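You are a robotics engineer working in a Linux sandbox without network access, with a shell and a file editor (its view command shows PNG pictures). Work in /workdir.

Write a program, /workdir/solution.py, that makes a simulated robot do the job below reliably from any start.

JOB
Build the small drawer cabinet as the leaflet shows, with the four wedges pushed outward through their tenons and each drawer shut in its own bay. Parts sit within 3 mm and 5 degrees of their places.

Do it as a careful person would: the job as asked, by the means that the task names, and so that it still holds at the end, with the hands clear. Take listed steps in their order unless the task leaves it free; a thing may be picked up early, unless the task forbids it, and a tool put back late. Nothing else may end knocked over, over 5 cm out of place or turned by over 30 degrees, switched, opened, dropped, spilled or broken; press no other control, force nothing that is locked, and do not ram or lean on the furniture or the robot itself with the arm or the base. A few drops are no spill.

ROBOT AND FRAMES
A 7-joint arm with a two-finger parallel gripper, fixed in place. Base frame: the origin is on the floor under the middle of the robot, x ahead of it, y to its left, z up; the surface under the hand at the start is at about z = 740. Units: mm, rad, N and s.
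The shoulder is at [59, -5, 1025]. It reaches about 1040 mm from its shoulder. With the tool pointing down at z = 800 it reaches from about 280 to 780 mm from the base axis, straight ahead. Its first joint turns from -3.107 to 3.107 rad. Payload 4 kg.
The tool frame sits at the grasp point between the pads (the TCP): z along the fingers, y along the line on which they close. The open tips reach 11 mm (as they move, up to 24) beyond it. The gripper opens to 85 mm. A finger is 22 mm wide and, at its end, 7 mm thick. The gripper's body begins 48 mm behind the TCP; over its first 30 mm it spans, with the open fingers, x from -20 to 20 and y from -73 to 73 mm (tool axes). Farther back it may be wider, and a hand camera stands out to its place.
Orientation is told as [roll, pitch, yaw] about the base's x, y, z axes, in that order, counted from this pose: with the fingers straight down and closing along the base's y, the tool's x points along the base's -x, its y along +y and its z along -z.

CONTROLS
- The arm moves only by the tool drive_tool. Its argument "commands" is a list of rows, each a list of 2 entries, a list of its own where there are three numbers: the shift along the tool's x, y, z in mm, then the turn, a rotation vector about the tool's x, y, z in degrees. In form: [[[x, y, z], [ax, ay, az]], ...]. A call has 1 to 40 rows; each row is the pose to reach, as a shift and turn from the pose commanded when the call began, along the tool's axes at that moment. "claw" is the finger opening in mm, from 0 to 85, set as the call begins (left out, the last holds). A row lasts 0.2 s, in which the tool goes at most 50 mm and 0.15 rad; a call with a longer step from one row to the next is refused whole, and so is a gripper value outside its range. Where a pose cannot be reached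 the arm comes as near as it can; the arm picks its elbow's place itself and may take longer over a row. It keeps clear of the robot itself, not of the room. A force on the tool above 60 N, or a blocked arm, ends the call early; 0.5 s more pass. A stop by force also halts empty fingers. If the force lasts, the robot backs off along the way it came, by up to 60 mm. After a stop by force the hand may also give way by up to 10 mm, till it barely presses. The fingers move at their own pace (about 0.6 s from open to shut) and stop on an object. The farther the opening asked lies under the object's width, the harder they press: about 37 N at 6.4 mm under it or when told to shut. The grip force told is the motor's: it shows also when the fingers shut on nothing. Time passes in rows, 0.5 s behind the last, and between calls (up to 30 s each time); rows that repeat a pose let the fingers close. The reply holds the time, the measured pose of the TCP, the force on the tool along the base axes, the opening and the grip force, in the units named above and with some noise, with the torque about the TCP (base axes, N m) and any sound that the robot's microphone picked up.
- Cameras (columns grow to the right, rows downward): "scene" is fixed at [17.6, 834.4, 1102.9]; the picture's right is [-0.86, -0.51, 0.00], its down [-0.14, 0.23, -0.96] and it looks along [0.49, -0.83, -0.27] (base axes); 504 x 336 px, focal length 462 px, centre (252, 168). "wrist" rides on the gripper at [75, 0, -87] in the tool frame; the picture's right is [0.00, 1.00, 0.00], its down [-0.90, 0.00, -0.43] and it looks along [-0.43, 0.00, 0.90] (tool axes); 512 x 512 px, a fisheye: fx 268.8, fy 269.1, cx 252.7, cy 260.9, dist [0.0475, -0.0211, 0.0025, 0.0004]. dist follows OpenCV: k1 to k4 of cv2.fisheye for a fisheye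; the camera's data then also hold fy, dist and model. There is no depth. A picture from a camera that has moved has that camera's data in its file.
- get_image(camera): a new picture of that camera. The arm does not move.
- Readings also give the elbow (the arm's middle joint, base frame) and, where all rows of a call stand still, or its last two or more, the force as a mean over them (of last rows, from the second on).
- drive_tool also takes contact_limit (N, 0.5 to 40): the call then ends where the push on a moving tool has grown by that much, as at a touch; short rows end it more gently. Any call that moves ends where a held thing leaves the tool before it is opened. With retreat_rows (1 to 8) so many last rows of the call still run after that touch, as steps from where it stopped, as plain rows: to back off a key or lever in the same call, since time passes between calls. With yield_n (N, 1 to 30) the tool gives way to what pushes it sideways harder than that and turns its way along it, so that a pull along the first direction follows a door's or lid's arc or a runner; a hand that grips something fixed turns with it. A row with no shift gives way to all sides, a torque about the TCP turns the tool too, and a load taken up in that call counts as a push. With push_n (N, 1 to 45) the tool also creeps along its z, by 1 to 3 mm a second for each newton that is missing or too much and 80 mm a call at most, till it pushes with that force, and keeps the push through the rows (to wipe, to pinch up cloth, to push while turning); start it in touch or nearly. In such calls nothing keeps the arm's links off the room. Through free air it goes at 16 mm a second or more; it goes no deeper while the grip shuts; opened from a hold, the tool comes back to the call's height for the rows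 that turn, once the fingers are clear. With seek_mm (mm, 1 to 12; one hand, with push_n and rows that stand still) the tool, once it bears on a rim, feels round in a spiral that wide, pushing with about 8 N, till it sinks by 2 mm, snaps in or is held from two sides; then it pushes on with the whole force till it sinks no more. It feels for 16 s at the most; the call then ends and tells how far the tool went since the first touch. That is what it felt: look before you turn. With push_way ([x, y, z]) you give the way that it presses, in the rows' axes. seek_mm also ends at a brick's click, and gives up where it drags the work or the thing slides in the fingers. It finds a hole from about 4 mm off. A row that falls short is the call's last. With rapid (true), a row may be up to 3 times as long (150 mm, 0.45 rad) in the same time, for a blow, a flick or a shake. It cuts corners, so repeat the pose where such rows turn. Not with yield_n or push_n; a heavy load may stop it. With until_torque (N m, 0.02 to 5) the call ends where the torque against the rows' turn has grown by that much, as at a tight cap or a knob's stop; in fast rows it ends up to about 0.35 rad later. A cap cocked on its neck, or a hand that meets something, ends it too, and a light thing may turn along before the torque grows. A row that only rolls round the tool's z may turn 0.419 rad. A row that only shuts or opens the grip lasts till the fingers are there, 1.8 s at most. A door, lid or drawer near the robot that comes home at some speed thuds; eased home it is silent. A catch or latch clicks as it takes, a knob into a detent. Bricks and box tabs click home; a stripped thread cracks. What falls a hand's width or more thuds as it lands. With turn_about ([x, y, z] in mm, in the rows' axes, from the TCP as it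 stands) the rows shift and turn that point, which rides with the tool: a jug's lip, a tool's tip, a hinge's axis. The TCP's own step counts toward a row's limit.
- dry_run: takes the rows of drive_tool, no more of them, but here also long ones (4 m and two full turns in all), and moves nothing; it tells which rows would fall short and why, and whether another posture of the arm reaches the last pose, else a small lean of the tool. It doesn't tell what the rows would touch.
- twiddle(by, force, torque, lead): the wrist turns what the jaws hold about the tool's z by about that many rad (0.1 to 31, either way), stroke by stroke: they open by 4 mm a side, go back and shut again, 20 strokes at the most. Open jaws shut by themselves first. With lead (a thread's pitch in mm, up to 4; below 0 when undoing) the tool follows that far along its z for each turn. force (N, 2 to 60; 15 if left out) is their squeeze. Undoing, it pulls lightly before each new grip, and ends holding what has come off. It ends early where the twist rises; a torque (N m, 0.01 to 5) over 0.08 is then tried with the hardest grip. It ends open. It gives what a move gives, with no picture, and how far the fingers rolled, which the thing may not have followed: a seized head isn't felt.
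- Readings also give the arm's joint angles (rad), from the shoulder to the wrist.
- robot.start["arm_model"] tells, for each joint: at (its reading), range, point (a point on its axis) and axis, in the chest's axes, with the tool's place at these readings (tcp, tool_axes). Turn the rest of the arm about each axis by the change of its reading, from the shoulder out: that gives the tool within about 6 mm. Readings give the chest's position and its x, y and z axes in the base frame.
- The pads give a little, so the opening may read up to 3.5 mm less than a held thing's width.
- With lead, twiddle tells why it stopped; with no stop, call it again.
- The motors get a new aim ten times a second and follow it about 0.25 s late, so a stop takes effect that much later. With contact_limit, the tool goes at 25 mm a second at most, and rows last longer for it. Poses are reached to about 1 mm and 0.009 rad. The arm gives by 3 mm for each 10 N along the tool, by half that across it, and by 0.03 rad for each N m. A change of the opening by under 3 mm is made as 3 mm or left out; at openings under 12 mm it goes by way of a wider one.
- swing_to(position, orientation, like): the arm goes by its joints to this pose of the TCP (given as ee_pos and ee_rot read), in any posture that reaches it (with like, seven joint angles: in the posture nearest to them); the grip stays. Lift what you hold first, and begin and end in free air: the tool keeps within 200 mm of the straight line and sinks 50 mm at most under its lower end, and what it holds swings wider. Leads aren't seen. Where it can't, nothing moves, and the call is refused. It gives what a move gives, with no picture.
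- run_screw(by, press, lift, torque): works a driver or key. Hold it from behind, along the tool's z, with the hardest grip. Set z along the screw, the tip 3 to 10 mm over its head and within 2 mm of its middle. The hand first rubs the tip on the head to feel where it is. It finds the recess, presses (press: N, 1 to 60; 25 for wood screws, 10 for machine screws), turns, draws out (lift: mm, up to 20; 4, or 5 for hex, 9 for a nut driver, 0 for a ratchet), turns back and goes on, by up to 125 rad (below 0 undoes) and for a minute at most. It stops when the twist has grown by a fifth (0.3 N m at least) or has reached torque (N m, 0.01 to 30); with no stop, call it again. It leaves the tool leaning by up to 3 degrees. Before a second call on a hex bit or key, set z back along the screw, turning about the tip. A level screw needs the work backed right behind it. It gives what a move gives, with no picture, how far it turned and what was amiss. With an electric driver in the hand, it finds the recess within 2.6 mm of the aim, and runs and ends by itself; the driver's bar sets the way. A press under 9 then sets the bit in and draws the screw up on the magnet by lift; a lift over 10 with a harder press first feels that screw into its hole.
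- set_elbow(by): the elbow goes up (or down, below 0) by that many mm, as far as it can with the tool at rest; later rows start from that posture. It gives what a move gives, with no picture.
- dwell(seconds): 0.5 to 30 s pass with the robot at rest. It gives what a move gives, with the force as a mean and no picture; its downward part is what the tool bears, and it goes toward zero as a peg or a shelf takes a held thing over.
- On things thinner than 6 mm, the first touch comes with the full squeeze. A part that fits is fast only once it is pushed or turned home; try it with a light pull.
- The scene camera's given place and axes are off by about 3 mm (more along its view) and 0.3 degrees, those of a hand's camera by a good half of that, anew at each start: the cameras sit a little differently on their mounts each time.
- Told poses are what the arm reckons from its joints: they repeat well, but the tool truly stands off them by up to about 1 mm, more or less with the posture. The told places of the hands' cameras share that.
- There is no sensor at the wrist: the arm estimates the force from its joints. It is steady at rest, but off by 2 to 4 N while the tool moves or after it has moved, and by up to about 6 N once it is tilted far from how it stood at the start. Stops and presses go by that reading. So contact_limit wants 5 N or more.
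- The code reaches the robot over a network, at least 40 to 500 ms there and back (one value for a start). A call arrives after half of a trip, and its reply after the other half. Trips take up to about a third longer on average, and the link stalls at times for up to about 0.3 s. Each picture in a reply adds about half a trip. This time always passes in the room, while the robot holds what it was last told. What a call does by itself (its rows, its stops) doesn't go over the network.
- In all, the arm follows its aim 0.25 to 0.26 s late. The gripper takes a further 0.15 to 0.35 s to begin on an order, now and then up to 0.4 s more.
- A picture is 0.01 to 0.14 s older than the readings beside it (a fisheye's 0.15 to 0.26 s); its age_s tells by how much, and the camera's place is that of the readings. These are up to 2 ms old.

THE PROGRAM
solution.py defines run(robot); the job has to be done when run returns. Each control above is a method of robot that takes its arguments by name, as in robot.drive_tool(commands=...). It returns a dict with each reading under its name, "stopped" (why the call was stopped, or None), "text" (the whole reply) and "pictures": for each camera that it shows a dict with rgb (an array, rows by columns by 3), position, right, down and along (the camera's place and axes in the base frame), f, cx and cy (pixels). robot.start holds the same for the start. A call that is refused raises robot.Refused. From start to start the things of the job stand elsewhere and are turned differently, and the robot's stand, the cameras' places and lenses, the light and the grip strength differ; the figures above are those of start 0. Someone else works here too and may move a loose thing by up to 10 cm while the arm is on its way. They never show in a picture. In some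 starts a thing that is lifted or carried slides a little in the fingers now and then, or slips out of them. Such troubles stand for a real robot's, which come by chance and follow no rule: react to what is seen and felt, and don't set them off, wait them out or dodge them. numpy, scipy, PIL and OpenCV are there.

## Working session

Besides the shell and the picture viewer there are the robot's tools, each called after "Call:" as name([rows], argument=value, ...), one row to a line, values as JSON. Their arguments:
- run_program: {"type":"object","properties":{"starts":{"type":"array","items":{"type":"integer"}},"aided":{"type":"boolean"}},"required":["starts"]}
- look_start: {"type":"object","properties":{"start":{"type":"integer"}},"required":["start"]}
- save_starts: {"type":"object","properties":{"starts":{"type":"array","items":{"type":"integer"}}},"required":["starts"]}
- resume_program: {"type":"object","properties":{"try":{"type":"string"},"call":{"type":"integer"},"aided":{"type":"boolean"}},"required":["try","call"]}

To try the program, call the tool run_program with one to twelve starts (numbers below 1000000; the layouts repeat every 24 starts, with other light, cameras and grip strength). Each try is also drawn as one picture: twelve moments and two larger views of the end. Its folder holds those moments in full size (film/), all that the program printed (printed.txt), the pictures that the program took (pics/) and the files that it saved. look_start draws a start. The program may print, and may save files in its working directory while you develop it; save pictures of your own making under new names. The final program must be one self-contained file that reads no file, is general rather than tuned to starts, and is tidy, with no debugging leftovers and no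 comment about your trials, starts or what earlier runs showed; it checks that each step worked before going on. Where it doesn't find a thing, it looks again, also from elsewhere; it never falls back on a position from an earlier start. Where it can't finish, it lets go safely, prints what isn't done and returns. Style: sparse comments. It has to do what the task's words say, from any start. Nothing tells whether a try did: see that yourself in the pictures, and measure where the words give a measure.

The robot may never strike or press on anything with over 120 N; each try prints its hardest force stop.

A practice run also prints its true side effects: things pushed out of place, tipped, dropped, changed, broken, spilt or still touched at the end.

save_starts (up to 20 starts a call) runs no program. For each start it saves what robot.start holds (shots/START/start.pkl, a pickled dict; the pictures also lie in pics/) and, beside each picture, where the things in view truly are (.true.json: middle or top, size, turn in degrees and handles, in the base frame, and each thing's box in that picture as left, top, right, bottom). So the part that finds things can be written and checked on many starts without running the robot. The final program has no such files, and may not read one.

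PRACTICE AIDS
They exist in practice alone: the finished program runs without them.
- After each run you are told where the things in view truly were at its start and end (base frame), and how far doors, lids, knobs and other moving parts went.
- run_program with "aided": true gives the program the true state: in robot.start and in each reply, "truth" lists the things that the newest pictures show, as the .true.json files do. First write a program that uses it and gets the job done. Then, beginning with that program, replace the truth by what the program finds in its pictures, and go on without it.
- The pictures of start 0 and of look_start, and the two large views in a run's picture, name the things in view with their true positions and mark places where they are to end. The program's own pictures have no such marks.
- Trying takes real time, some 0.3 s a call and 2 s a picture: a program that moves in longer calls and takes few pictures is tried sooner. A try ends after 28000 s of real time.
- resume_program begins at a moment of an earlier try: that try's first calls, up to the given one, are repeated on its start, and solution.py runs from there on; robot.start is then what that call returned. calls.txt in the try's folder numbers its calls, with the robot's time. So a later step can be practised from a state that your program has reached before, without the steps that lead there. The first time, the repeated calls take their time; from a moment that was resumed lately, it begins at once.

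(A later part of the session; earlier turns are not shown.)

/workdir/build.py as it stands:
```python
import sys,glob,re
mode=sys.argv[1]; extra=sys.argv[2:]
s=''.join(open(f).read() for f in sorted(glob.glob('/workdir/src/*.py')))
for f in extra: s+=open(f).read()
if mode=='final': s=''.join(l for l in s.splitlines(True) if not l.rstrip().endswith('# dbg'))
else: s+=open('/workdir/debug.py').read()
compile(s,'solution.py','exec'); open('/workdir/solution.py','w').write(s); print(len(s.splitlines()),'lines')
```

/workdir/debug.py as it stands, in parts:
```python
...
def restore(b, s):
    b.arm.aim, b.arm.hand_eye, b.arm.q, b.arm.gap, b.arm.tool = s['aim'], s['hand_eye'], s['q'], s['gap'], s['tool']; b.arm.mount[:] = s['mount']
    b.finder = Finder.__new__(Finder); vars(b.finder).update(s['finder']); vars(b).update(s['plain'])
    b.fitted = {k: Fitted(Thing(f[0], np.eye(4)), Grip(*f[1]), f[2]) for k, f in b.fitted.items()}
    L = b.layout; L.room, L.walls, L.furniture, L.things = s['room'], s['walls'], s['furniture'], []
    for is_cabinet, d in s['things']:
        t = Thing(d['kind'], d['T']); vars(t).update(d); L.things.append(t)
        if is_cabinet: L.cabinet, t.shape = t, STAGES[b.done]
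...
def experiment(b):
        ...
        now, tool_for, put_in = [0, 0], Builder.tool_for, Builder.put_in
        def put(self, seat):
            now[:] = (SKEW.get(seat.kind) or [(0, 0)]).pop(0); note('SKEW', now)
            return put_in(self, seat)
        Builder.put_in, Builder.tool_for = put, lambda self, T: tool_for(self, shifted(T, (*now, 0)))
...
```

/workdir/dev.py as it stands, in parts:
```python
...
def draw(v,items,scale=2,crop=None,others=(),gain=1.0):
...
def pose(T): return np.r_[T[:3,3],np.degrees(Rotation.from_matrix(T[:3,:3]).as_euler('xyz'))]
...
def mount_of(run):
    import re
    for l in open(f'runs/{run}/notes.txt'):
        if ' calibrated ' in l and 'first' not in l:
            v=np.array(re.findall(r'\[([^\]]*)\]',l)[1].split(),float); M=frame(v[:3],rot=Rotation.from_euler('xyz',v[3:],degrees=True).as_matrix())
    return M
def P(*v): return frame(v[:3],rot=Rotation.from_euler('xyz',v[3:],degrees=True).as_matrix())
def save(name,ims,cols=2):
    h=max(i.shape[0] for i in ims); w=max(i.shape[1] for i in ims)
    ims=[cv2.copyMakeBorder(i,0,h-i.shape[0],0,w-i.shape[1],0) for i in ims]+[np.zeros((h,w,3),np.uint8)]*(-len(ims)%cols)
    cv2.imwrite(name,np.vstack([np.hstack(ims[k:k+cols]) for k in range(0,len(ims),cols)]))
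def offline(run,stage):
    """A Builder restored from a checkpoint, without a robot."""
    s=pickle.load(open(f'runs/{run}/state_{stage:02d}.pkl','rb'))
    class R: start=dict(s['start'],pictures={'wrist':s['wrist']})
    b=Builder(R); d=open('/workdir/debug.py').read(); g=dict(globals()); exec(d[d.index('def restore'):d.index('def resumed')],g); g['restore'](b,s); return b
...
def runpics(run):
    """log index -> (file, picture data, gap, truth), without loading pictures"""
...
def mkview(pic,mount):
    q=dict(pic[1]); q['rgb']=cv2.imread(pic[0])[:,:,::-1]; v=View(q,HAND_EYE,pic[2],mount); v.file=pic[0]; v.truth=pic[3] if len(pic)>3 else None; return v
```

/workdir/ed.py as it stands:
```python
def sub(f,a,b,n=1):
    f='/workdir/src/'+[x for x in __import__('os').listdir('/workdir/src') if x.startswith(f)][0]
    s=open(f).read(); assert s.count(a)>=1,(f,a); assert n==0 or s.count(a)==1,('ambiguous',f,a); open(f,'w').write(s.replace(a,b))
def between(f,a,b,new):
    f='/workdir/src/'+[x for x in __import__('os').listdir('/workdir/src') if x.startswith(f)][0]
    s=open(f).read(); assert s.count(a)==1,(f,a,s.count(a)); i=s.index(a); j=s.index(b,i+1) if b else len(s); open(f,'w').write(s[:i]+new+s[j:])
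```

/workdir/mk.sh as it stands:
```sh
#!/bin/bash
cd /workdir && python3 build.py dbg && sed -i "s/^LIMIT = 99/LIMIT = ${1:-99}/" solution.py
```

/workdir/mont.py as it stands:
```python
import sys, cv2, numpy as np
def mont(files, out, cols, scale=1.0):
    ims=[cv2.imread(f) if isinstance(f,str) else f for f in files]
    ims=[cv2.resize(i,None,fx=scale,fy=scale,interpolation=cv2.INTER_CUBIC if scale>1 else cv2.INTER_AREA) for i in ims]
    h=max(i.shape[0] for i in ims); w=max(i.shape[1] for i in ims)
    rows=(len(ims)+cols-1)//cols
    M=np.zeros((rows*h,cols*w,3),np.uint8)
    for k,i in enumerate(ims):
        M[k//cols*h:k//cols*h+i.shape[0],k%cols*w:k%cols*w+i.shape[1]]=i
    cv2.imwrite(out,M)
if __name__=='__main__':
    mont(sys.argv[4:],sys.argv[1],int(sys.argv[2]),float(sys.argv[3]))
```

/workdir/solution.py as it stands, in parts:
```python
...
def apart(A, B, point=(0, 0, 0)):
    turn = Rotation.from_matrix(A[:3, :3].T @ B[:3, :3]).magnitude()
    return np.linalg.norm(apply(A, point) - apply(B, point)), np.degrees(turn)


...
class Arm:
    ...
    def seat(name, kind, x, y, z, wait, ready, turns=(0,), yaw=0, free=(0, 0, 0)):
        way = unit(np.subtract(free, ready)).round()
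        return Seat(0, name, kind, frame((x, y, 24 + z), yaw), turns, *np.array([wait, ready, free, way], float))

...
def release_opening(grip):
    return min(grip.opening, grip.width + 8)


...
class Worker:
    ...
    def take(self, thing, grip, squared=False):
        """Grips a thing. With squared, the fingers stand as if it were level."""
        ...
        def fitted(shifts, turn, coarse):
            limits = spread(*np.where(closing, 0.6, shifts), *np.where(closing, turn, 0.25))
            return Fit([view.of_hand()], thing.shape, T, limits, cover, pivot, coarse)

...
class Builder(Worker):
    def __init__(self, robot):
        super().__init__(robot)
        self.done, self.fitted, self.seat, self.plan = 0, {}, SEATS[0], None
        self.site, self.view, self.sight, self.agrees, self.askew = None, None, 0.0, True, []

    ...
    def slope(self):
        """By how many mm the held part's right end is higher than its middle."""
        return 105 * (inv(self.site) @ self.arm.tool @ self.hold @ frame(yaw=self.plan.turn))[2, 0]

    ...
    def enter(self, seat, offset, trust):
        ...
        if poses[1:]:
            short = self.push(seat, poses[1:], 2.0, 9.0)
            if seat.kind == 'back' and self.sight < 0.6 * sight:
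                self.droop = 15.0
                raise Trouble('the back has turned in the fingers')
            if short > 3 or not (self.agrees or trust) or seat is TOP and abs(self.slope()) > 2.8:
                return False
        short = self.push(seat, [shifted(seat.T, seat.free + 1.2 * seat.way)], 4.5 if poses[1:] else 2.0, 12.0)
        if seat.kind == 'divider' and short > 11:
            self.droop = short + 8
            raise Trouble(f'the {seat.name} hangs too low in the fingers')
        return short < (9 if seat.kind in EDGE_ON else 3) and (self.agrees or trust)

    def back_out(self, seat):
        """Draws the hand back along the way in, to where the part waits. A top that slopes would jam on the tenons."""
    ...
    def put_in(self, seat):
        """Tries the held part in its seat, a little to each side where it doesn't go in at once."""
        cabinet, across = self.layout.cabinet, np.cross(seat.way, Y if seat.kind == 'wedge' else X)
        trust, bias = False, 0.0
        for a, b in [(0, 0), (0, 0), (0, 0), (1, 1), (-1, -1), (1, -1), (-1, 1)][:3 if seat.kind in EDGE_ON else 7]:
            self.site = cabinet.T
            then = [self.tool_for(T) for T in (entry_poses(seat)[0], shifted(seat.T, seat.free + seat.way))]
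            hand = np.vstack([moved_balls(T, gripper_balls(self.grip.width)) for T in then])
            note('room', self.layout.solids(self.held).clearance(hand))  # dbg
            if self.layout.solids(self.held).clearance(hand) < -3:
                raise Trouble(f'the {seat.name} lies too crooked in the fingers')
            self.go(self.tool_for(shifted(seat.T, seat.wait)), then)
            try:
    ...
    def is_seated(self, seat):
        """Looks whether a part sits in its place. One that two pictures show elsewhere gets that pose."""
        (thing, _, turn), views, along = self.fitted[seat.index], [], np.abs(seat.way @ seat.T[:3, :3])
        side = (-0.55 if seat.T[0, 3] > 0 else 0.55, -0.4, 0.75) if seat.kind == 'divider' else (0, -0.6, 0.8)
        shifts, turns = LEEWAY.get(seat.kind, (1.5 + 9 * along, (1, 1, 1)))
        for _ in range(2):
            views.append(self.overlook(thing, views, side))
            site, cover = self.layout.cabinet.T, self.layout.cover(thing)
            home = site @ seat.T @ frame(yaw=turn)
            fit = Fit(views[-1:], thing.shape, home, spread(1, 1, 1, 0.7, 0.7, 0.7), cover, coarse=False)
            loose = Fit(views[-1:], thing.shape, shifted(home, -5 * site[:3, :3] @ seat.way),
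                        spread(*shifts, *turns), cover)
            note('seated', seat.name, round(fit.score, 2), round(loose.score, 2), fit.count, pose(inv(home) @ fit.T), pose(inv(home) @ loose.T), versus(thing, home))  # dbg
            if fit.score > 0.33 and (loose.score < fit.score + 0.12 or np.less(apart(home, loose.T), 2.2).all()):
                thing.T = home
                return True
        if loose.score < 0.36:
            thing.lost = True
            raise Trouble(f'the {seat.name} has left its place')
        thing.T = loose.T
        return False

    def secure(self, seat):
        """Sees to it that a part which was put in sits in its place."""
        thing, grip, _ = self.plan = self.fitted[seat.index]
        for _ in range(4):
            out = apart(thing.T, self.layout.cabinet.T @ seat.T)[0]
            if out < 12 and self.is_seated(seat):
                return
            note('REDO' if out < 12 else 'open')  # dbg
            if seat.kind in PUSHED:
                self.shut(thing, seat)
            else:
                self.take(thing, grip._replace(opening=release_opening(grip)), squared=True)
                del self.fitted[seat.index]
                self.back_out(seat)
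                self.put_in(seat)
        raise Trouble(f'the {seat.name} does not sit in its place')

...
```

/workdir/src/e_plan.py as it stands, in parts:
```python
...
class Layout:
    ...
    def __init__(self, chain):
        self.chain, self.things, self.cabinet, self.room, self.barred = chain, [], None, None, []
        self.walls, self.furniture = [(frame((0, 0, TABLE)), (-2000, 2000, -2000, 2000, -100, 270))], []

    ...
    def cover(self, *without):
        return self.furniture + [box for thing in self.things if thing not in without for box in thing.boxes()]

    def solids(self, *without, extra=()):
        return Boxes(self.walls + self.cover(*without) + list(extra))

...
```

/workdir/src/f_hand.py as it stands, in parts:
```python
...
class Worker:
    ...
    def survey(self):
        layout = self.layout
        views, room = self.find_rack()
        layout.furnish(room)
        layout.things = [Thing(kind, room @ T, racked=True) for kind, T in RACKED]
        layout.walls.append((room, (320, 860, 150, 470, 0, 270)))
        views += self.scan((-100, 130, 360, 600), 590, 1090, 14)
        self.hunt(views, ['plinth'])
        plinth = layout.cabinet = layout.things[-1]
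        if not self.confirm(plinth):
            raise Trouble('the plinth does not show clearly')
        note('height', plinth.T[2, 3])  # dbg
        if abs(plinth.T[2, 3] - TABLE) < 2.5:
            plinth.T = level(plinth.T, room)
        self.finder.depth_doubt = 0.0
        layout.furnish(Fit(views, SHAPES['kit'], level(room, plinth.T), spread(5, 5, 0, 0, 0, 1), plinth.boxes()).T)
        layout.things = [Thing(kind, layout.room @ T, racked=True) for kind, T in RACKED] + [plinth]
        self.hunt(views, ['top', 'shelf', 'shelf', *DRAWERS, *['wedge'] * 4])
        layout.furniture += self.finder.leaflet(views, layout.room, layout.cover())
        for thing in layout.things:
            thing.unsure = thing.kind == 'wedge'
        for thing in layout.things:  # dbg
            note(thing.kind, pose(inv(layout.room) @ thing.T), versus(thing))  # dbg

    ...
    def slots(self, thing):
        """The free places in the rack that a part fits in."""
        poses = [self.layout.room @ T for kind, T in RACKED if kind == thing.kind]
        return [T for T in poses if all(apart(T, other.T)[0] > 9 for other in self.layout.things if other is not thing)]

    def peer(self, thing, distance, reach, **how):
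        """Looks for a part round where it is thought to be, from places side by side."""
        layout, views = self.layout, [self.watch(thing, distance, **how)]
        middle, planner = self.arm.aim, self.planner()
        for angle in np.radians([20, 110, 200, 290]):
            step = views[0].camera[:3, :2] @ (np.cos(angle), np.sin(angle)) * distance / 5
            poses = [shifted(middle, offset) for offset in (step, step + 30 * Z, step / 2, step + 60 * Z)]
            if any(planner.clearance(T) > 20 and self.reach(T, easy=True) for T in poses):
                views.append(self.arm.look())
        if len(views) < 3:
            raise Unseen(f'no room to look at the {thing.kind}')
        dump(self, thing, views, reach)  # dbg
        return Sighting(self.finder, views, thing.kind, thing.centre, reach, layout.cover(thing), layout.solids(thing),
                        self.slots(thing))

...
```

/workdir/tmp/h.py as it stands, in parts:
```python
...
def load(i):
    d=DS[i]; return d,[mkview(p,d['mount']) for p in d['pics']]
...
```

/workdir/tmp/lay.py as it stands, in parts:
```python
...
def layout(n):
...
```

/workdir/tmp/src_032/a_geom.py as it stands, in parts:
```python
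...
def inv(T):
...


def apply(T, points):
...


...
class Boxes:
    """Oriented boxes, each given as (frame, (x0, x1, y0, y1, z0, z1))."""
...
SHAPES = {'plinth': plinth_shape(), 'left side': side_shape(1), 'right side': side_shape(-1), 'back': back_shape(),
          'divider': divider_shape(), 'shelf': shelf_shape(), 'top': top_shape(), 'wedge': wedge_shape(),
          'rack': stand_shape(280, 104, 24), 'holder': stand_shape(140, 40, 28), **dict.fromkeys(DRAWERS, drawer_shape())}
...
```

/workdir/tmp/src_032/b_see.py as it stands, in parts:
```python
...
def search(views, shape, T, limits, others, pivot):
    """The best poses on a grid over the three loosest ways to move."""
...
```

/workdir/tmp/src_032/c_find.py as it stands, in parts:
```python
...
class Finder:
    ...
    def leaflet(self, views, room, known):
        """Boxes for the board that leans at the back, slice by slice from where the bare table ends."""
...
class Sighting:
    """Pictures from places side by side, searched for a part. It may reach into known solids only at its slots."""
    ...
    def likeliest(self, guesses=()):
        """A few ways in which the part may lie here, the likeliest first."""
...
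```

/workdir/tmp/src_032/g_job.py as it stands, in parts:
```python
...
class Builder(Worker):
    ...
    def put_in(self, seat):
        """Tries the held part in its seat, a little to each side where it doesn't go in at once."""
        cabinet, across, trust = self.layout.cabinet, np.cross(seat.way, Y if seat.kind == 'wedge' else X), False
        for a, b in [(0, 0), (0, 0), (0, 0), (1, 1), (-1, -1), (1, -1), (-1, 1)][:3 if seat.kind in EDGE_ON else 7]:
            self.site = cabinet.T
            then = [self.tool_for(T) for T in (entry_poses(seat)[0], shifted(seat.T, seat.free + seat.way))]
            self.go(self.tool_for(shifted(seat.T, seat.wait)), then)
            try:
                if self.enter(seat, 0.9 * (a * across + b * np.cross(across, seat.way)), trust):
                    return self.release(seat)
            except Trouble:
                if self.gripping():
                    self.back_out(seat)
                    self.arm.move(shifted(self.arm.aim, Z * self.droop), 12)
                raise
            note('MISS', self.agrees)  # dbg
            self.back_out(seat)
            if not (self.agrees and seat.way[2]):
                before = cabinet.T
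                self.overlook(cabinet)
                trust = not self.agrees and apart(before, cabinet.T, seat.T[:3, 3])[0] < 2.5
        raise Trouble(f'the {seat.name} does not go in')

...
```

```bash
cd /workdir && sed -n '/    def leaflet/,/^class Sighting/p' src/c_find.py; sed -n '/^class Sighting/,$p' src/c_find.py
```

```text
    def leaflet(self, views, room, known):
        """Boxes for the board that leans at the back, slice by slice from where the bare table ends."""
        xs, ys, boxes = span(320, 840, 40), span(110, 450, 5), []
        bare = self.colour_at(views, 'table', apply(room, grid(xs, ys, [0])), known).reshape(len(xs), -1)
        for x, row in zip(xs, bare):
            covered = (np.convolve(row < -0.3, np.ones(14), 'valid') > 9) & (row[:-13] < -0.3)
            if covered.any() or np.mean(row > 0.3) < 0.5:
                y = ys[covered.argmax()] if covered.any() else max(160, ys[row > 0.3].max(initial=0))
                boxes.append((room @ frame((x, y, 0), rot=spin(-X * np.pi / 6)), (-35, 35, 0, 170, 0, 310)))
        return boxes


# ---------------------------------------------------------------- finding what lies anyhow

class Ridges:
    """All edges in a picture: for each pixel on one its ray, its plane through the eye, and the step in colour."""

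    def __init__(self, view):
        dx, dy = (cv2.Sobel(view.tones, -1, *order) * np.float32([0.25, 0.6, 0.3]) for order in ((1, 0), (0, 1)))
        xx, xy, yy = (cv2.GaussianBlur((a * b).sum(-1), (0, 0), 0.6) for a, b in ((dx, dx), (dx, dy), (dy, dy)))
        angle, least = np.arctan2(2 * xy, xx - yy) / 2, 2.5 + 0.05 * view.tones[..., 0]
        across = np.stack([np.cos(angle), np.sin(angle)], -1)
        step = dx * across[..., :1] + dy * across[..., 1:]
        g, uv = np.linalg.norm(step, axis=-1), np.moveaxis(np.indices(angle.shape)[::-1], 0, -1)
        left, right = (view.sample(g, uv + k * across) for k in (-1, 1))
        on = (g > np.maximum(least, np.maximum(left, right))) & (view.open > 0)
        uv = (uv + across * ((right - left) / (2 * (2 * g - left - right) + 1e-6))[..., None])[on]
        self.view, self.rays, self.steps = view, view.rays(uv), (step / least[..., None])[on] * (0.5, 1, 1)
        self.planes = unit(np.cross(self.rays, view.rays(uv + across[on][:, ::-1] * (1, -1))))
        _, labels = cv2.distanceTransformWithLabels(np.uint8(~on), cv2.DIST_L2, 3, labelType=cv2.DIST_LABEL_PIXEL)
        self.nearest = np.float32(labels - 1)

    def agree(self, points, planes, steps):
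        """From 0 to 1: whether edges like the given ones show at the points."""
        view = self.view
        k = view.sample(self.nearest, view.project(points), False).astype(int)
        rays, alike = unit(points - view.eye), (self.planes[k] * planes).sum(-1)
        off = (rays * self.planes[k]).sum(-1) ** 2 / 0.8 ** 2 + ((rays - self.rays[k]) ** 2).sum(-1) / 1.8 ** 2
        other = self.steps[k] * np.sign(alike)[..., None]
        same = 2 * (other * steps).sum(-1) / (other ** 2 + steps ** 2).sum(-1)
        return np.exp(-0.5 * off * view.lens[0] ** 2 - (1 - alike ** 2) / 0.3) * np.maximum(0.3 + 0.7 * same, 0)


def edge_cloud(views, point, reach, solids):
    """Points on the edges that pictures taken side by side show round a point, but for those of known solids."""
    ridges, cloud = [Ridges(view) for view in views], [np.zeros((0, 3))]
    for first in ridges[:3]:
        eye = first.view.eye
        depths = 1 / np.linspace(1 / (np.linalg.norm(point - eye) + reach + 60), 1 / 85, 220)
        near = np.flatnonzero(np.linalg.norm(np.cross(first.rays, point - eye), axis=1) < reach)[::2]
        for pick in np.split(near[:, None], range(500, len(near), 500)) if len(near) else ():
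            points = eye + first.rays[pick] * depths[:, None]
            votes = np.mean([other.agree(points, first.planes[pick], first.steps[pick])
                             for other in ridges if other is not first], 0) * (points[..., 2] > TABLE - 8)
            best = points[np.arange(len(points)), votes.argmax(1)][votes.max(1) > 0.46]
            cloud.append(best[solids.distance(best).min(0) > 3.5])
    cloud = np.vstack(cloud)
    cloud = cloud[cKDTree(cloud).query_ball_point(cloud, 3.5, return_length=True) > 3]
    cell = np.unique(np.floor(cloud / 2), axis=0, return_inverse=True)[1].ravel()
    return np.stack([np.bincount(cell, values) / np.bincount(cell) for values in cloud.T], 1)


def straight_runs(points, count):
    """The two ends of each of the longest straight runs among points."""
    random, runs = np.random.default_rng(0), []
    for _ in range(count):
        pairs = points[cKDTree(points).query_pairs(25, output_type='ndarray')]
        pairs = pairs[np.linalg.norm(pairs[:, 0] - pairs[:, 1], axis=1) > 8]
        if not len(pairs):
            break
        a, b = np.moveaxis(pairs[random.integers(len(pairs), size=300), None], 2, 0)
        on = np.linalg.norm(np.cross(points - a, unit(b - a)), axis=-1) < 1.3
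        on = max(on & (np.linalg.norm(points - a, axis=-1) < 60), key=np.sum)
        for _ in range(3):
            middle = points[on].mean(0)
            way = np.linalg.svd(points[on] - middle, full_matrices=False)[2][0]
            along, off = (points - middle) @ way, np.linalg.norm(np.cross(points - middle, way), axis=1)
            near = off <= max(1.5, off.min())
            pieces = np.sort(along[near])
            piece = max(np.split(pieces, np.flatnonzero(np.diff(pieces) > 14) + 1), key=len)
            on = near & (along >= piece[0]) & (along <= piece[-1])
        if len(piece) > 4 and np.ptp(piece) > 12:
            runs.append(middle + np.outer(piece[[0, -1]], way))
        points = points[~on]
    return runs


def axes_along(way):
    across = unit(np.cross(way, np.eye(3)[np.abs(way).argmin()]))
    return np.column_stack([unit(way), across, np.cross(unit(way), across)])


def distinct(poses, point, shift, turn, count):
    """The first poses that differ from all before them."""
    found = []
    for T in poses:
        if len(found) < count and not any(np.less(apart(T, other, point), (shift, turn)).all() for other in found):
            found.append(T)
    return found


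class Wireframe:
    """A shape's edges, to be laid on points in space."""

    def __init__(self, shape):
        self.shape, self.lines = shape, np.array(sorted(shape.lines))
        self.tree = cKDTree(np.vstack([np.linspace(a, b, int(np.linalg.norm(b - a)) + 2) for a, b in self.lines]))

    def explains(self, T, points):
        """About how many of the points lie on an edge. There may be many poses at once."""
        local = (points - T[..., None, :3, 3]) @ T[..., :3, :3]
        return np.exp(-0.5 * (self.tree.query(local, distance_upper_bound=6)[0] / 1.8) ** 2).sum(-1)

    def settle(self, T, points):
        for _ in range(12):
            local = apply(inv(T), points)
            gaps, nearest = self.tree.query(local)
            weights = np.exp(-0.5 * (gaps / 2.5) ** 2) + 1e-9
            pair = local, self.tree.data[nearest]
            a, b = (np.average(p, 0, weights) for p in pair)
            u, _, v = np.linalg.svd((pair[0] - a).T * weights @ (pair[1] - b))
            R = u * (1, 1, np.linalg.det(u @ v)) @ v
            T = T @ frame(a - R @ b, rot=R)
        return T

    def along(self, run, cloud):
        """The poses with an edge along a run that explain most of the cloud."""
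        length, poses = np.linalg.norm(run[1] - run[0]), [np.zeros((0, 4, 4))]
        points = cloud[np.linalg.norm(cloud - run.mean(0), axis=1) < max(length, self.shape.size)]
        rolls = axes_along(run[1] - run[0]) @ spin(np.outer(np.radians(range(0, 360, 12)), X))
        for a, b in self.lines:
            spare = np.linalg.norm(b - a) - length
            slides = np.linspace(-spare / 2, spare / 2, min(4, int(spare / 5)) + 1) if spare > 5 else [0]
            for slide in slides if -9 < spare < 1.5 * length + 10 else ():
                T = np.tile(np.eye(4), (len(rolls), 1, 1))
                T[:, :3, :3] = rolls @ axes_along(b - a).T
                T[:, :3, 3] = run.mean(0) - T[:, :3, :3] @ ((a + b) / 2 + slide * unit(b - a))
                poses.append(T[(T[:, 2, :3] @ self.shape.corners.T).min(1) + T[:, 2, 3] > TABLE - 8])
        poses = np.concatenate(poses)
        best = np.argsort(-self.explains(poses, points[::len(points) // 60 + 1]))[:400]
        return [self.settle(T, points) for T in distinct(poses[best], self.shape.middle, 8, 20, 10)]

    def lookalikes(self, T):
        """The poses in which the shape fills about the same room."""
        extent = np.ptp(self.tree.data, axis=0)
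        middle = self.tree.data.min(0) + extent / 2
        return [T @ frame(middle - R @ middle, rot=R) for R in Rotation.create_group('O').as_matrix().round()
                if np.abs(np.abs(R) @ extent - extent).max() < 8]


class Sighting:
class Sighting:
    """Pictures from places side by side, searched for a part. It may reach into known solids only at its slots."""

    def __init__(self, finder, views, kind, point, reach, known, solids, slots):
        self.finder, self.views, self.kind, self.known, self.solids = finder, views, kind, known, solids
        self.shape, self.wires = FALLEN[kind], Wireframe(FALLEN[kind])
        self.cloud, self.turn = edge_cloud(views, point, reach, solids), min(8, 700 / self.shape.size)
        self.slots = [T for T in slots if np.linalg.norm((T[:3, 3] - point)[:2]) < reach]
        self.holes = Boxes([(T, box) for T in slots for box in self.shape.boxes])

    def rate(self, T, limits, coarse=False, bonus=0.0):
        """A fit with its merit: by its edges in the pictures and in space, its colour and how it lies."""
        fit = Fit(self.views, self.shape, T, limits, self.known, coarse=coarse)
        balls, kind = moved_balls(fit.T, self.shape.balls()), self.kind
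        free = balls[self.holes.distance(balls[:, :3]).min(0, initial=9) > 2]
        sunk, afloat = -self.solids.clearance(free) if len(free) else 0, self.solids.clearance(balls)
        colour = 0.5 if kind in EDGE_ON else self.finder.shows(
            self.views, OUTLINES.get(kind, ['pale'])[0], balls[:, :3], Boxes(self.known))
        fit.bonus = bonus
        fit.merit = (fit.score * fit.count / (fit.count + 50) + bonus - 0.02 * max(0, sunk - 2.5, afloat - 3)
                     + 0.35 * np.tanh(self.wires.explains(fit.T, self.cloud) / self.shape.size)
                     + min(0.2 * colour, 0.7 * colour)
                     + 0.12 * self.finder.marked(self.views, kind, fit.T, self.known))
        return fit

    def right_way_up(self, T):
        """A plain plate is the same whichever way it is turned over."""
        poses = self.wires.lookalikes(T) if self.kind in EDGE_ON else [T]
        return max(poses, key=lambda T: T[2, :3] @ (-0.3, 0.6, 1))

    def rested(self, T):
        """The fit of a pose that is set straight and laid on what is under it, if it is near to that."""
        up = min((rest[2, :3] for rest in RESTS[self.kind]), key=lambda up: lean_of(T, up))
        if lean_of(T, up) < 15:
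            T = nudged(T, np.r_[0, 0, 0, unit(np.cross(up, T[2, :3])) * np.radians(lean_of(T, up))], self.shape.middle)
            T = Fit(self.views, self.shape, T, sliding(T, 4, 5, self.turn), self.known).T
            poses = [shifted(T, Z * rise) for rise in span(-4, 3.5, 0.25)]
            clear = np.argmax([self.solids.clearance(moved_balls(T, self.shape.balls())) > -0.1 for T in poses])
            if clear:
                yield self.rate(poses[clear], sliding(T, 3, 0, self.turn), bonus=0.05 + 0.02 * (up[2] > 0.9))

    def check(self, fit):
        """A fit from any sighting, as this one shows it."""
        return self.rate(fit.T, sliding(fit.T, 3, 0, 3) if fit.bonus else spread(2, 2, 2, 2, 2, 2), True, fit.bonus)

    def likeliest(self, guesses=()):
        """A few ways in which the part may lie here, the likeliest first."""
        shape, tried = self.shape, []
        poses = [self.right_way_up(T) for run in straight_runs(self.cloud, 16) for T in self.wires.along(run, self.cloud)]
        poses.sort(key=lambda T: -self.wires.explains(T, self.cloud))
        for T in distinct(poses, shape.middle, 4, 10, 200):
            if (sum(apart(T, other, shape.middle)[0] < shape.size / 2 for other in tried) < 10
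                    and self.solids.clearance(moved_balls(T, shape.balls())) < 10):
                tried.append(T)
        loose = spread(3, 3, 3, *[self.turn] * 3)
        fits = [self.rate(T, loose) for T in tried[:60]] + [self.rate(T, loose, True) for T in guesses]
        for T in self.slots:
            fits += [self.rate(T, sliding(T, 2, 1, 2), bonus=0.05)]
            if self.kind == 'divider':
                fits += [self.rate(shifted(T, 6 * Z), spread(2, 6, 8, 14, 2, 2), True)]
            if self.kind in GROOVES:
                fits += [self.rate(T @ frame(rot=spin(Y * lean)), spread(3, 2, 3, 2, 4, 2), True)
                         for lean in np.radians([-20, -13, -6, 6, 13, 20])]
        fits.sort(key=lambda fit: -fit.merit)
        for best in [fit.T for fit in fits[:3]] + list(guesses[:1]):
            for T in [best] if self.kind in EDGE_ON else self.wires.lookalikes(best):
                fits += [self.rate(T, loose, True), *self.rested(T)]
        fits.sort(key=lambda fit: -fit.merit)
        poses = distinct([fit.T for fit in fits], shape.middle, 3, 5, 5)
        return [fit for fit in fits if any(fit.T is T for T in poses)]
```

```bash
cd /workdir && ls runs/036_start17/*.pkl; ./r - <<'E'
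from dev import *
run='036_start17'
pics,L=runpics(run); M=mount_of(run)
d=pickle.load(open(sorted(glob.glob(f'runs/{run}/dump_*'))[0],'rb'))
print([ (np.round(pose(inv(d['room'])@T)), np.round(b)) for T,b in d['cover'][:8]])
T=P(870,365,836,91,60,-133); print(pose(inv(d['room'])@T), apply(inv(d['room'])@T,SHAPES['back'].corners).round())
ks=[k for k in pics if 120<k<=141]; print(ks)
ims=[]
for k in (ks[0],ks[-5]):
    v=mkview(pics[k],M); ims.append(draw(v,[(SHAPES['back'],T)],scale=1.4))
save('tmp/v.png',ims)
E
```

```text
runs/036_start17/dump_130.pkl
runs/036_start17/dump_141.pkl
runs/036_start17/log.pkl
runs/036_start17/state_00.pkl
runs/036_start17/state_01.pkl
runs/036_start17/state_02.pkl
[(array([0., 0., 0., 0., 0., 0.]), array([-700, -280, -150,  130,    0,   45])), (array([0., 0., 0., 0., 0., 0.]), array([-700, -420,  170,  470,    0,  270])), (array([0., 0., 0., 0., 0., 0.]), array([-140.,  140.,  -52.,   52.,    0.,   24.])), (array([295.,  73.,   0.,   0.,   0.,   0.]), array([-70.,  70., -20.,  20.,   0.,  28.])), (array([320., 280.,   0., -30.,   0.,   0.]), array([-35,  35,   0, 170,   0, 310])), (array([360., 215.,   0., -30.,   0.,   0.]), array([-35,  35,   0, 170,   0, 310])), (array([400., 210.,   0., -30.,   0.,   0.]), array([-35,  35,   0, 170,   0, 310])), (array([440., 210.,   0., -30.,   0.,   0.]), array([-35,  35,   0, 170,   0, 310]))]
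[471.96 250.64  96.    91.    60.   -87.7 ] [[470. 305. 184.]
 [319. 301. 183.]
 [470. 300. 187.]
 [319. 296. 186.]
 [474. 202.   5.]
 [323. 198.   4.]
 [474. 196.   8.]
 [323. 193.   7.]]
[124, 126, 128, 130, 132, 135, 137, 139, 141]Traceback (most recent call last):
  File "<stdin>", line 10, in <module>
  File "/workdir/dev.py", line 15, in draw
    cv2.drawContours(im,[c*scale for c in cs],-1,(255,0,0),1)
    ~~~~~~~~~~~~~~~~^^^^^^^^^^^^^^^^^^^^^^^^^^^^^^^^^^^^^^^^^
cv2.error: OpenCV(4.12.0) /io/opencv/modules/imgproc/src/drawing.cpp:2546: error: (-215:Assertion failed) npoints > 0 in function 'drawContours'
```

```bash
cd /workdir && ./r - <<'E'
from ed import *
sub('e', "self.chain, self.things, self.cabinet, self.room, self.barred = chain, [], None, None, []",
 "self.chain, self.things, self.cabinet, self.room, self.barred, self.leaflet = chain, [], None, None, [], []")
sub('f', "        layout.furniture += self.finder.leaflet(views, layout.room, layout.cover())\n",
 "        layout.leaflet = self.finder.leaflet(views, layout.room, layout.cover())\n        layout.furniture += layout.leaflet\n")
sub('f', '''        return Sighting(self.finder, views, thing.kind, thing.centre, reach, layout.cover(thing), layout.solids(thing),
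                        self.slots(thing))''', '''        drawings = [(T, (-55, 55, -22, 0, 45, 310)) for T, _ in layout.leaflet]
        return Sighting(self.finder, views, thing.kind, thing.centre, reach, layout.cover(thing) + drawings,
                        layout.solids(thing, extra=drawings), self.slots(thing))''')
sub('g', "-2, 2)\n", "-3.6, 3.6)\n")
E
sed -i "s/    for is_cabinet, d in s\['things'\]:/    L.leaflet = L.furniture[4:]\n    for is_cabinet, d in s['things']:/" debug.py; ./mk.sh; ./r - <<'E'
from dev import *
run='036_start17'
pics,L=runpics(run); M=mount_of(run); b=offline(run,2)
d=pickle.load(open(f'runs/{run}/dump_130.pkl','rb'))
ks=[k for k in pics if k<=130][-len(d['tools']):]; views=[mkview(pics[k],M) for k in ks]
for dr in ([],[(T,(-55,55,-22,0,45,310)) for T,_ in b.layout.leaflet]):
    s=Sighting(b.finder,views,'back',d['centre'],230,d['cover']+dr,Boxes(d['walls']+d['cover']+dr),d['slots'])
    print(len(s.cloud),[(round(f.merit,2),round(f.score,2),pose(f.T).round()) for f in s.likeliest()[:3]])
E
grep -h "seated.*divider" runs/03[2-6]_*/notes.txt | python3 -c "
import sys,re,numpy as np
for l in sys.stdin:
    w=l.split(); a=re.findall(r'\[([^\]]*)\]',l); p=np.array(a[2].split(),float); t=l.split()[-1]
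    if np.linalg.norm(p[:3])>2.2 or np.linalg.norm(p[3:])>2.2 or t!='t0': print(w[3][0],w[5],w[6],w[7],p.round(1),t)
"; grep -h "seated.*divider" runs/03[2-6]_*/notes.txt | wc -l
```

```text
2761 lines
3336 [(np.float64(0.79), np.float64(0.54), array([ 870.,  365.,  836.,   91.,   60., -133.])), (np.float64(0.75), np.float64(0.52), array([619., 366., 746.,   0.,   0., -45.])), (np.float64(0.71), np.float64(0.44), array([ 874.,  357.,  839.,   93.,   63., -131.]))]
970 [(np.float64(0.75), np.float64(0.52), array([619., 366., 746.,   0.,   0., -45.])), (np.float64(0.55), np.float64(0.32), array([613., 481., 826.,  90.,  42.,  45.])), (np.float64(0.55), np.float64(0.69), array([800., 362., 743.,  32.,  -1., 137.]))]
b 0.58 0.67 138 [ 0.2 -3.  -3.1 -3.8 -0.2  0. ] 0
b 0.79 0.81 136 [ 0.4 -0.6 -1.4 -0.9  0.1  0.6] 0
l 0.64 0.63 106 [-0.   1.2 -0.7  0.6  0.2  0.2] 0
u 0.7 0.66 139 [ 0.8 -0.2  0.7 -0.9  0.2  0.6] 0
b 0.53 0.73 140 [-0.1 -0.7 -0.   3.  -0.2  0.1] 0
b 0.68 0.68 130 [-0.4 -0.6 -1.1 -1.  -0.1 -0.7] 0
b 0.81 0.83 136 [ 0.5 -0.7 -1.1 -1.1  0.2  0.1] 0
l 0.82 0.86 128 [ 0.1 -0.2 -0.4 -1.2  0.1  0.4] 0
u 0.67 0.7 135 [ 0.6 -0.9  0.4 -1.6  0.4  0.9] 0
b 0.65 0.72 126 [ 0.6  1.   2.7 -2.8  0.1  0.2] 0
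b 0.8 0.82 136 [-0.2  0.8 -0.4  1.1 -0.4  0.2] 0
l 0.45 0.48 115 [ 1.4  2.2 -3.8  0.3  0.3 -0.1] 0
u 0.78 0.79 117 [ 0.7  0.9 -1.  -0.6  0.1  0.1] 1
b 0.61 0.76 133 [-0.1 -0.3  1.1  2.3 -0.  -0.3] 0
b 0.75 0.77 108 [-0.1 -0.6 -1.8  0.1 -0.  -0.5] 0
b 0.77 0.81 136 [-0.2 -1.2 -1.8 -1.5 -0.1  0.6] 0
l 0.81 0.82 116 [ 0.5  1.  -0.1 -0.6  0.1  0.2] 0
u 0.41 0.77 129 [ 0.8  0.7 -2.2 -1.   0.4  0.5] 0
u 0.68 0.72 140 [ 1.5 -0.1 -0.8 -1.5 -0.   0.2] 0
b 0.71 0.74 108 [ 0.2  0.2 -1.6  1.9 -0.   0. ] 0
b 0.81 0.84 109 [ 0.2  0.1 -2.2 -0.3  0.3  0.4] 0
l 0.8 0.81 116 [ 0.3  0.   0.4 -1.3  0.3  0.4] 0
u 0.75 0.76 119 [ 0.7  0.8  0.5 -0.8  0.4  0.2] 0
b 0.72 0.69 116 [-0.7  1.7  1.6  1.   0.5  0. ] 0
b 0.8 0.83 140 [ 0.1 -0.5 -0.5 -1.2  0.2  0.9] 0
l 0.78 0.8 132 [ 0.5 -0.   0.2 -0.7  0.2  0.4] 0
u 0.77 0.8 119 [ 0.6  1.1  0.6 -0.6  0.4  0.6] 0
b 0.72 0.75 108 [ 0.2 -0.2  0.2  2.2 -0.2 -0.1] 0
b 0.8 0.84 136 [ 0.6  0.5 -0.5 -0.4  0.1  0.3] 0
l 0.61 0.7 129 [ 0.6 -0.1 -0.1 -1.9  0.2  0.6] 0
u 0.66 0.7 129 [ 1.4  0.1  0.9  4.7  0.4 -1.4] 0
b 0.58 0.66 108 [-0.1  0.1 -1.1  3.  -0.3  0. ] 0
b 0.79 0.8 136 [ 0.1 -0.6 -0.9 -1.1  0.1  0.2] 0
l 0.69 0.73 136 [ 1.2  0.3  1.5  4.2  0.2 -1.3] 0
u 0.76 0.77 133 [ 0.3 -1.2  0.7 -1.8  0.4  0.7] 0
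b 0.68 0.73 140 [-0.  -0.9 -0.1 -1.6 -0.3 -0.8] 0
b 0.76 0.79 136 [ 0.4  0.2 -0.9 -0.9  0.1  0.6] 0
l 0.7 0.73 129 [-0.6  1.2 -1.3  0.6  0.1  0.2] 0
u 0.82 0.83 116 [ 0.4  0.6  0.1 -1.1  0.3  0.7] 0
b 0.6 0.73 140 [-0.4 -0.7  1.6  2.4  0.1  0. ] 0
b 0.69 0.71 140 [-0.3 -0.4 -1.2 -0.7  0.1 -1. ] 0
b 0.81 0.83 136 [ 0.  -1.1 -1.4 -1.3  0.2  0.5] 0
l 0.79 0.81 132 [ 0.1 -0.4  1.2 -1.1  0.1  0.3] 0
u 0.8 0.81 128 [ 0.2 -1.2  0.4 -1.4  0.2  0.5] 0
b 0.63 0.71 122 [ 0.4  1.4  2.6 -2.3  0.1  0.3] 0
b 0.47 0.84 136 [ 0.3  3.8  1.7  6.9 -0.4 -0.1] 7
b 0.4 0.69 108 [-0.3  5.   2.4  8.   0.5 -0.5] 7
b 0.8 0.83 136 [ 0.   0.5 -0.6  1.2 -0.6  0.7] 0
l 0.81 0.83 116 [ 0.7  1.  -0.4 -0.9  0.1  0.4] 0
u 0.79 0.8 116 [ 0.5  0.6 -0.3 -1.1  0.3  0.3] 0
b 0.51 0.77 140 [ 0.4 -4.6  2.3 -7.  -0.6 -0.2] 7
b 0.49 0.69 140 [-0.  -4.5  2.7 -6.5 -0.3 -0.5] 7
b 0.68 0.71 140 [-0.1 -1.3 -1.  -1.5 -0.3 -0.8] 0
b 0.78 0.81 136 [ 0.1 -0.4 -0.7 -1.2  0.1  0.3] 0
l 0.71 0.74 129 [-0.1 -2.5 -0.3 -0.7 -0.2  0.8] 0
u 0.82 0.84 128 [ 0.3 -0.8 -0.2 -1.3  0.2  0.5] 0
b 0.64 0.77 133 [ 0.1 -0.2 -0.2  2.6 -0.  -0. ] 0
b 0.73 0.77 108 [-0.  -0.7 -2.7  0.4  0.   0. ] 0
b 0.77 0.8 136 [ 0.2 -0.6 -1.8 -1.1  0.2  0.6] 0
l 0.81 0.83 128 [ 0.8  1.1 -0.8 -0.1 -0.   0.1] 0
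u 0.63 0.72 136 [ 0.6  0.8 -0.8 -0.5  0.3  0.5] 0
b 0.63 0.71 108 [-0.2 -4.4  3.4 -7.2  0.3 -0.2] 7
b 0.79 0.86 111 [-0.   0.5 -2.  -0.5  0.4  0.6] 0
63
```

```bash
cd /workdir && for r in runs/03[02-6]_*; do awk '/== /{k=$4 $5} /pushed/&&k~/divider/{print k,$0}' $r/notes.txt; done | python3 -c "
import sys,re,numpy as np
v=[]
for l in sys.stdin:
    a=re.search(r'missing \[([^\]]*)\]',l); v.append((round(-float(a.group(1).split()[2]),1),l[0]))
print(sorted(v)[:3],sorted(v)[-28:],len(v))"; sed -n '/    def put_in/,/    def release/p;/    def secure/,/    def build/p' src/g_job.py | grep -n "bias\|put_in"
```

```text
[(-0.4, 'u'), (-0.3, 'b'), (-0.2, 'b')] [(1.4, 'u'), (1.5, 'u'), (1.6, 'l'), (1.6, 'l'), (1.6, 'u'), (1.6, 'u'), (1.9, 'b'), (2.1, 'b'), (2.1, 'u'), (2.2, 'u'), (2.6, 'b'), (3.3, 'l'), (5.0, 'l'), (6.1, 'b'), (6.2, 'b'), (6.4, 'b'), (6.6, 'b'), (7.1, 'b'), (7.4, 'b'), (7.5, 'u'), (7.6, 'b'), (7.8, 'b'), (7.9, 'b'), (8.0, 'b'), (8.7, 'b'), (11.2, 'b'), (13.6, 'u'), (15.6, 'l')] 88
1:    def put_in(self, seat):
4:        trust, bias = False, 0.0
14:                if self.enter(seat, 0.9 * (a * across + (bias or b) * np.cross(across, seat.way)), trust):
24:                bias = np.clip(bias + 1.2 * np.sign(self.slope()), -3.6, 3.6)
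49:                self.put_in(seat)
```

```bash
cd /workdir && ./r - <<'E'
from ed import *
sub('g', "    def put_in(self, seat):", "    def put_in(self, seat, bias=0 * Z):")
sub('g', '''        cabinet, across = self.layout.cabinet, np.cross(seat.way, Y if seat.kind == 'wedge' else X)
        trust, bias = False, 0.0
''', '''        cabinet, across, trust = self.layout.cabinet, np.cross(seat.way, Y if seat.kind == 'wedge' else X), False
''')
sub('g', "0.9 * (a * across + (bias or b) * np.cross(across, seat.way)), trust", "bias + 0.9 * (a * across + b * np.cross(across, seat.way)), trust")
sub('g', "bias = np.clip(bias + 1.2 * np.sign(self.slope()), -3.6, 3.6)", "bias = np.clip(bias + 1.1 * np.sign(self.slope()) * X, -3.3, 3.3)")
sub('g', '''        if seat.kind == 'divider' and short > 11:''', '''        self.hitched = seat.kind == 'divider' and short > 3
        if self.hitched and short > 11:''')
sub('g', "        self.site, self.view, self.sight, self.agrees, self.askew = None, None, 0.0, True, []",
 "        self.site, self.view, self.sight, self.agrees, self.hitched, self.askew = None, None, 0.0, True, False, []")
sub('g', '''            if fit.score > 0.33 and (loose.score < fit.score + 0.12 or np.less(apart(home, loose.T), 2.2).all()):
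''', '''            alike = loose.score < fit.score + 0.12 or np.less(apart(home, loose.T), 2.2).all()
            if fit.score > 0.33 and alike and not self.hitched:
''')
sub('g', '''                self.take(thing, grip._replace(opening=release_opening(grip)), squared=True)
                del self.fitted[seat.index]
                self.back_out(seat)
                self.put_in(seat)
''', '''                # a divider that stands on the rim of its groove leans the way that it has to go
                lean = (inv(self.layout.cabinet.T) @ thing.T)[1, 2] * (seat.kind == 'divider')
                self.take(thing, grip._replace(opening=release_opening(grip)), squared=True)
                del self.fitted[seat.index]
                self.back_out(seat)
                self.put_in(seat, np.clip(25 * lean, -1.2, 1.2) * Y)
''')
E
sed -i 's/def put(self, seat):/def put(self, seat, *a):/; s/return put_in(self, seat)/return put_in(self, seat, *a)/' debug.py
./mk.sh 10 && echo 'SKEW = {"divider": [(0,-3),(0,-1.5),(0,3),(0,0),(0,-2.5),(0,0),(0,3),(0,0),(0,3)], "top": [(-2.0,0)]}' >> solution.py
```

```text
2764 lines
```

Call:
run_program(starts=[14,19,2,10], aided=true)

```text
start 14: the program ran to its end; ended at 744 s after 359 calls; force stops 0; side effects: none; picture: runs/037_start14/film.png
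truly, at the start (base frame, mm): cabinet plinth middle [565.0, 257.0, 752.0], turned -47.0 degrees; left cabinet side middle [312.0, 570.0, 850.0], turned -45.0 degrees; right cabinet side middle [348.0, 535.0, 850.0], turned -45.0 degrees; white back panel middle [655.0, 330.0, 822.0], turned -45.0 degrees; brown divider middle [385.0, 498.0, 775.0], turned -45.0 degrees; brown divider middle [416.0, 467.0, 775.0], turned -45.0 degrees; brown divider middle [447.0, 436.0, 775.0], turned -45.0 degrees; brown divider middle [478.0, 405.0, 775.0], turned -45.0 degrees; lipped shelf middle [714.0, -28.0, 751.0], turned -44.0 degrees; lipped shelf middle [808.0, 18.0, 751.0], turned -46.0 degrees; crested top board middle [886.0, 115.0, 769.0], turned -42.0 degrees; dark wedge middle [407.0, 238.0, 748.0], turned -168.0 degrees; dark wedge middle [274.0, 366.0, 748.0], turned 157.0 degrees; dark wedge middle [521.0, 100.0, 748.0], turned -120.0 degrees; dark wedge middle [677.0, 142.0, 748.0], turned -123.0 degrees; blue drawer middle [184.0, 511.0, 760.0], turned 124.0 degrees
truly, at the end (base frame, mm): cabinet plinth middle [583.0, 242.0, 752.0], turned -26.0 degrees; left cabinet side middle [489.0, 288.0, 850.0], turned -26.0 degrees; right cabinet side middle [677.0, 196.0, 851.0], turned -26.0 degrees; lipped shelf middle [580.0, 236.0, 818.0], turned -26.0 degrees; lipped shelf middle [581.0, 237.0, 873.0], turned -26.0 degrees; crested top board middle [583.0, 242.0, 945.0], turned -26.0 degrees; dark wedge middle [335.0, 413.0, 748.0], turned 135.0 degrees; dark wedge middle [274.0, 366.0, 748.0], turned 157.0 degrees; dark wedge middle [521.0, 100.0, 748.0], turned -120.0 degrees; dark wedge middle [601.0, 77.0, 748.0], turned -165.0 degrees; blue drawer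 middle [184.0, 511.0, 760.0], turned 124.0 degrees; red drawer middle [671.0, 508.0, 760.0], turned -128.0 degrees; yellow drawer middle [354.0, 316.0, 760.0], turned -48.0 degrees

start 19: the program ran to its end; ended at 798 s after 313 calls; force stops 0; side effects: none; picture: runs/037_start19/film.png
truly, at the start (base frame, mm): cabinet plinth middle [568.0, 342.0, 752.0], turned -31.0 degrees; left cabinet side middle [312.0, 641.0, 850.0], turned -45.0 degrees; right cabinet side middle [348.0, 605.0, 850.0], turned -45.0 degrees; white back panel middle [655.0, 401.0, 822.0], turned -45.0 degrees; brown divider middle [385.0, 569.0, 775.0], turned -45.0 degrees; brown divider middle [416.0, 537.0, 775.0], turned -45.0 degrees; brown divider middle [447.0, 506.0, 775.0], turned -45.0 degrees; brown divider middle [478.0, 475.0, 775.0], turned -45.0 degrees; lipped shelf middle [711.0, 18.0, 751.0], turned -47.0 degrees; lipped shelf middle [782.0, 117.0, 751.0], turned -48.0 degrees; crested top board middle [896.0, 172.0, 769.0], turned -44.0 degrees; dark wedge middle [400.0, 321.0, 748.0], turned 91.0 degrees; dark wedge middle [467.0, 262.0, 748.0], turned -27.0 degrees; dark wedge middle [512.0, 216.0, 748.0], turned 4.0 degrees; dark wedge middle [548.0, 163.0, 748.0], turned -65.0 degrees; blue drawer middle [728.0, 606.0, 760.0], turned 111.0 degrees
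truly, at the end (base frame, mm): cabinet plinth middle [591.0, 295.0, 752.0], turned -26.0 degrees; left cabinet side middle [497.0, 342.0, 850.0], turned -26.0 degrees; right cabinet side middle [685.0, 248.0, 850.0], turned -26.0 degrees; lipped shelf middle [589.0, 289.0, 872.0], turned -26.0 degrees; lipped shelf middle [589.0, 290.0, 817.0], turned -26.0 degrees; crested top board middle [590.0, 295.0, 945.0], turned -26.0 degrees; dark wedge middle [400.0, 321.0, 748.0], turned 91.0 degrees; dark wedge middle [467.0, 262.0, 748.0], turned -27.0 degrees; dark wedge middle [512.0, 216.0, 748.0], turned 4.0 degrees; dark wedge middle [644.0, 161.0, 748.0], turned -55.0 degrees; blue drawer middle [728.0, 606.0, 760.0], turned 111.0 degrees; red drawer middle [290.0, 437.0, 760.0], turned -53.0 degrees; yellow drawer middle [354.0, 386.0, 760.0], turned -44.0 degrees

start 2: the program ran to its end; ended at 1156 s after 489 calls; force stops 0; side effects: none; picture: runs/037_start2/film.png
truly, at the start (base frame, mm): cabinet plinth middle [532.0, 277.0, 752.0], turned -45.0 degrees; left cabinet side middle [277.0, 605.0, 850.0], turned -45.0 degrees; right cabinet side middle [313.0, 570.0, 850.0], turned -45.0 degrees; white back panel middle [620.0, 366.0, 822.0], turned -45.0 degrees; brown divider middle [349.0, 533.0, 775.0], turned -45.0 degrees; brown divider middle [380.0, 502.0, 775.0], turned -45.0 degrees; brown divider middle [412.0, 471.0, 775.0], turned -45.0 degrees; brown divider middle [443.0, 440.0, 775.0], turned -45.0 degrees; lipped shelf middle [711.0, -64.0, 751.0], turned 127.0 degrees; lipped shelf middle [723.0, 97.0, 751.0], turned -45.0 degrees; crested top board middle [859.0, 125.0, 769.0], turned -45.0 degrees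; dark wedge middle [575.0, 348.0, 748.0], turned 139.0 degrees; dark wedge middle [614.0, 67.0, 748.0], turned -20.0 degrees; dark wedge middle [428.0, 225.0, 748.0], turned -27.0 degrees; dark wedge middle [507.0, 120.0, 748.0], turned -35.0 degrees; blue drawer middle [166.0, 554.0, 760.0], turned -148.0 degrees
truly, at the end (base frame, mm): cabinet plinth middle [546.0, 307.0, 752.0], turned -33.0 degrees; left cabinet side middle [457.0, 364.0, 851.0], turned -32.0 degrees; right cabinet side middle [635.0, 250.0, 850.0], turned -33.0 degrees; brown divider middle [545.0, 305.0, 891.0], turned -33.0 degrees; brown divider middle [515.0, 323.0, 781.0], turned -32.0 degrees; brown divider middle [573.0, 286.0, 781.0], turned -32.0 degrees; brown divider middle [545.0, 305.0, 836.0], turned -32.0 degrees; lipped shelf middle [541.0, 300.0, 872.0], turned -33.0 degrees; lipped shelf middle [542.0, 301.0, 817.0], turned -32.0 degrees; crested top board middle [546.0, 307.0, 945.0], turned -33.0 degrees; dark wedge middle [600.0, 112.0, 748.0], turned 165.0 degrees; dark wedge middle [614.0, 67.0, 748.0], turned -20.0 degrees; dark wedge middle [428.0, 225.0, 748.0], turned -27.0 degrees; dark wedge middle [507.0, 120.0, 748.0], turned -35.0 degrees; blue drawer middle [166.0, 554.0, 760.0], turned -148.0 degrees; red drawer middle [321.0, 351.0, 760.0], turned 135.0 degrees

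start 10: the program ran to its end; ended at 696 s after 334 calls; force stops 0; side effects: none; picture: runs/037_start10/film.png
truly, at the start (base frame, mm): cabinet plinth middle [601.0, 216.0, 752.0], turned -42.0 degrees; left cabinet side middle [348.0, 535.0, 850.0], turned -45.0 degrees; right cabinet side middle [383.0, 499.0, 850.0], turned -45.0 degrees; white back panel middle [691.0, 295.0, 822.0], turned -45.0 degrees; brown divider middle [420.0, 463.0, 775.0], turned -45.0 degrees; brown divider middle [451.0, 431.0, 775.0], turned -45.0 degrees; brown divider middle [482.0, 400.0, 775.0], turned -45.0 degrees; brown divider middle [513.0, 369.0, 775.0], turned -45.0 degrees; lipped shelf middle [730.0, -60.0, 751.0], turned -45.0 degrees; lipped shelf middle [802.0, 3.0, 751.0], turned -46.0 degrees; crested top board middle [945.0, 45.0, 769.0], turned -48.0 degrees; dark wedge middle [540.0, 130.0, 748.0], turned 165.0 degrees; dark wedge middle [549.0, 45.0, 748.0], turned -36.0 degrees; dark wedge middle [773.0, 144.0, 748.0], turned -41.0 degrees; dark wedge middle [441.0, 164.0, 748.0], turned 56.0 degrees; blue drawer middle [221.0, 450.0, 760.0], turned -34.0 degrees
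truly, at the end (base frame, mm): cabinet plinth middle [602.0, 217.0, 752.0], turned -42.0 degrees; left cabinet side middle [525.0, 289.0, 850.0], turned -42.0 degrees; right cabinet side middle [680.0, 147.0, 850.0], turned -42.0 degrees; brown divider middle [600.0, 216.0, 891.0], turned -42.0 degrees; brown divider middle [575.0, 238.0, 781.0], turned -42.0 degrees; brown divider middle [626.0, 192.0, 781.0], turned -42.0 degrees; brown divider middle [601.0, 216.0, 836.0], turned 138.0 degrees; lipped shelf middle [598.0, 214.0, 872.0], turned -42.0 degrees; lipped shelf middle [599.0, 214.0, 817.0], turned -42.0 degrees; crested top board middle [602.0, 219.0, 945.0], turned -42.0 degrees; dark wedge middle [540.0, 130.0, 748.0], turned 165.0 degrees; dark wedge middle [549.0, 45.0, 748.0], turned -36.0 degrees; dark wedge middle [617.0, 24.0, 748.0], turned 45.0 degrees; dark wedge middle [441.0, 164.0, 748.0], turned 56.0 degrees; blue drawer middle [221.0, 450.0, 760.0], turned -34.0 degrees; red drawer middle [322.0, 345.0, 760.0], turned -48.0 degrees
```

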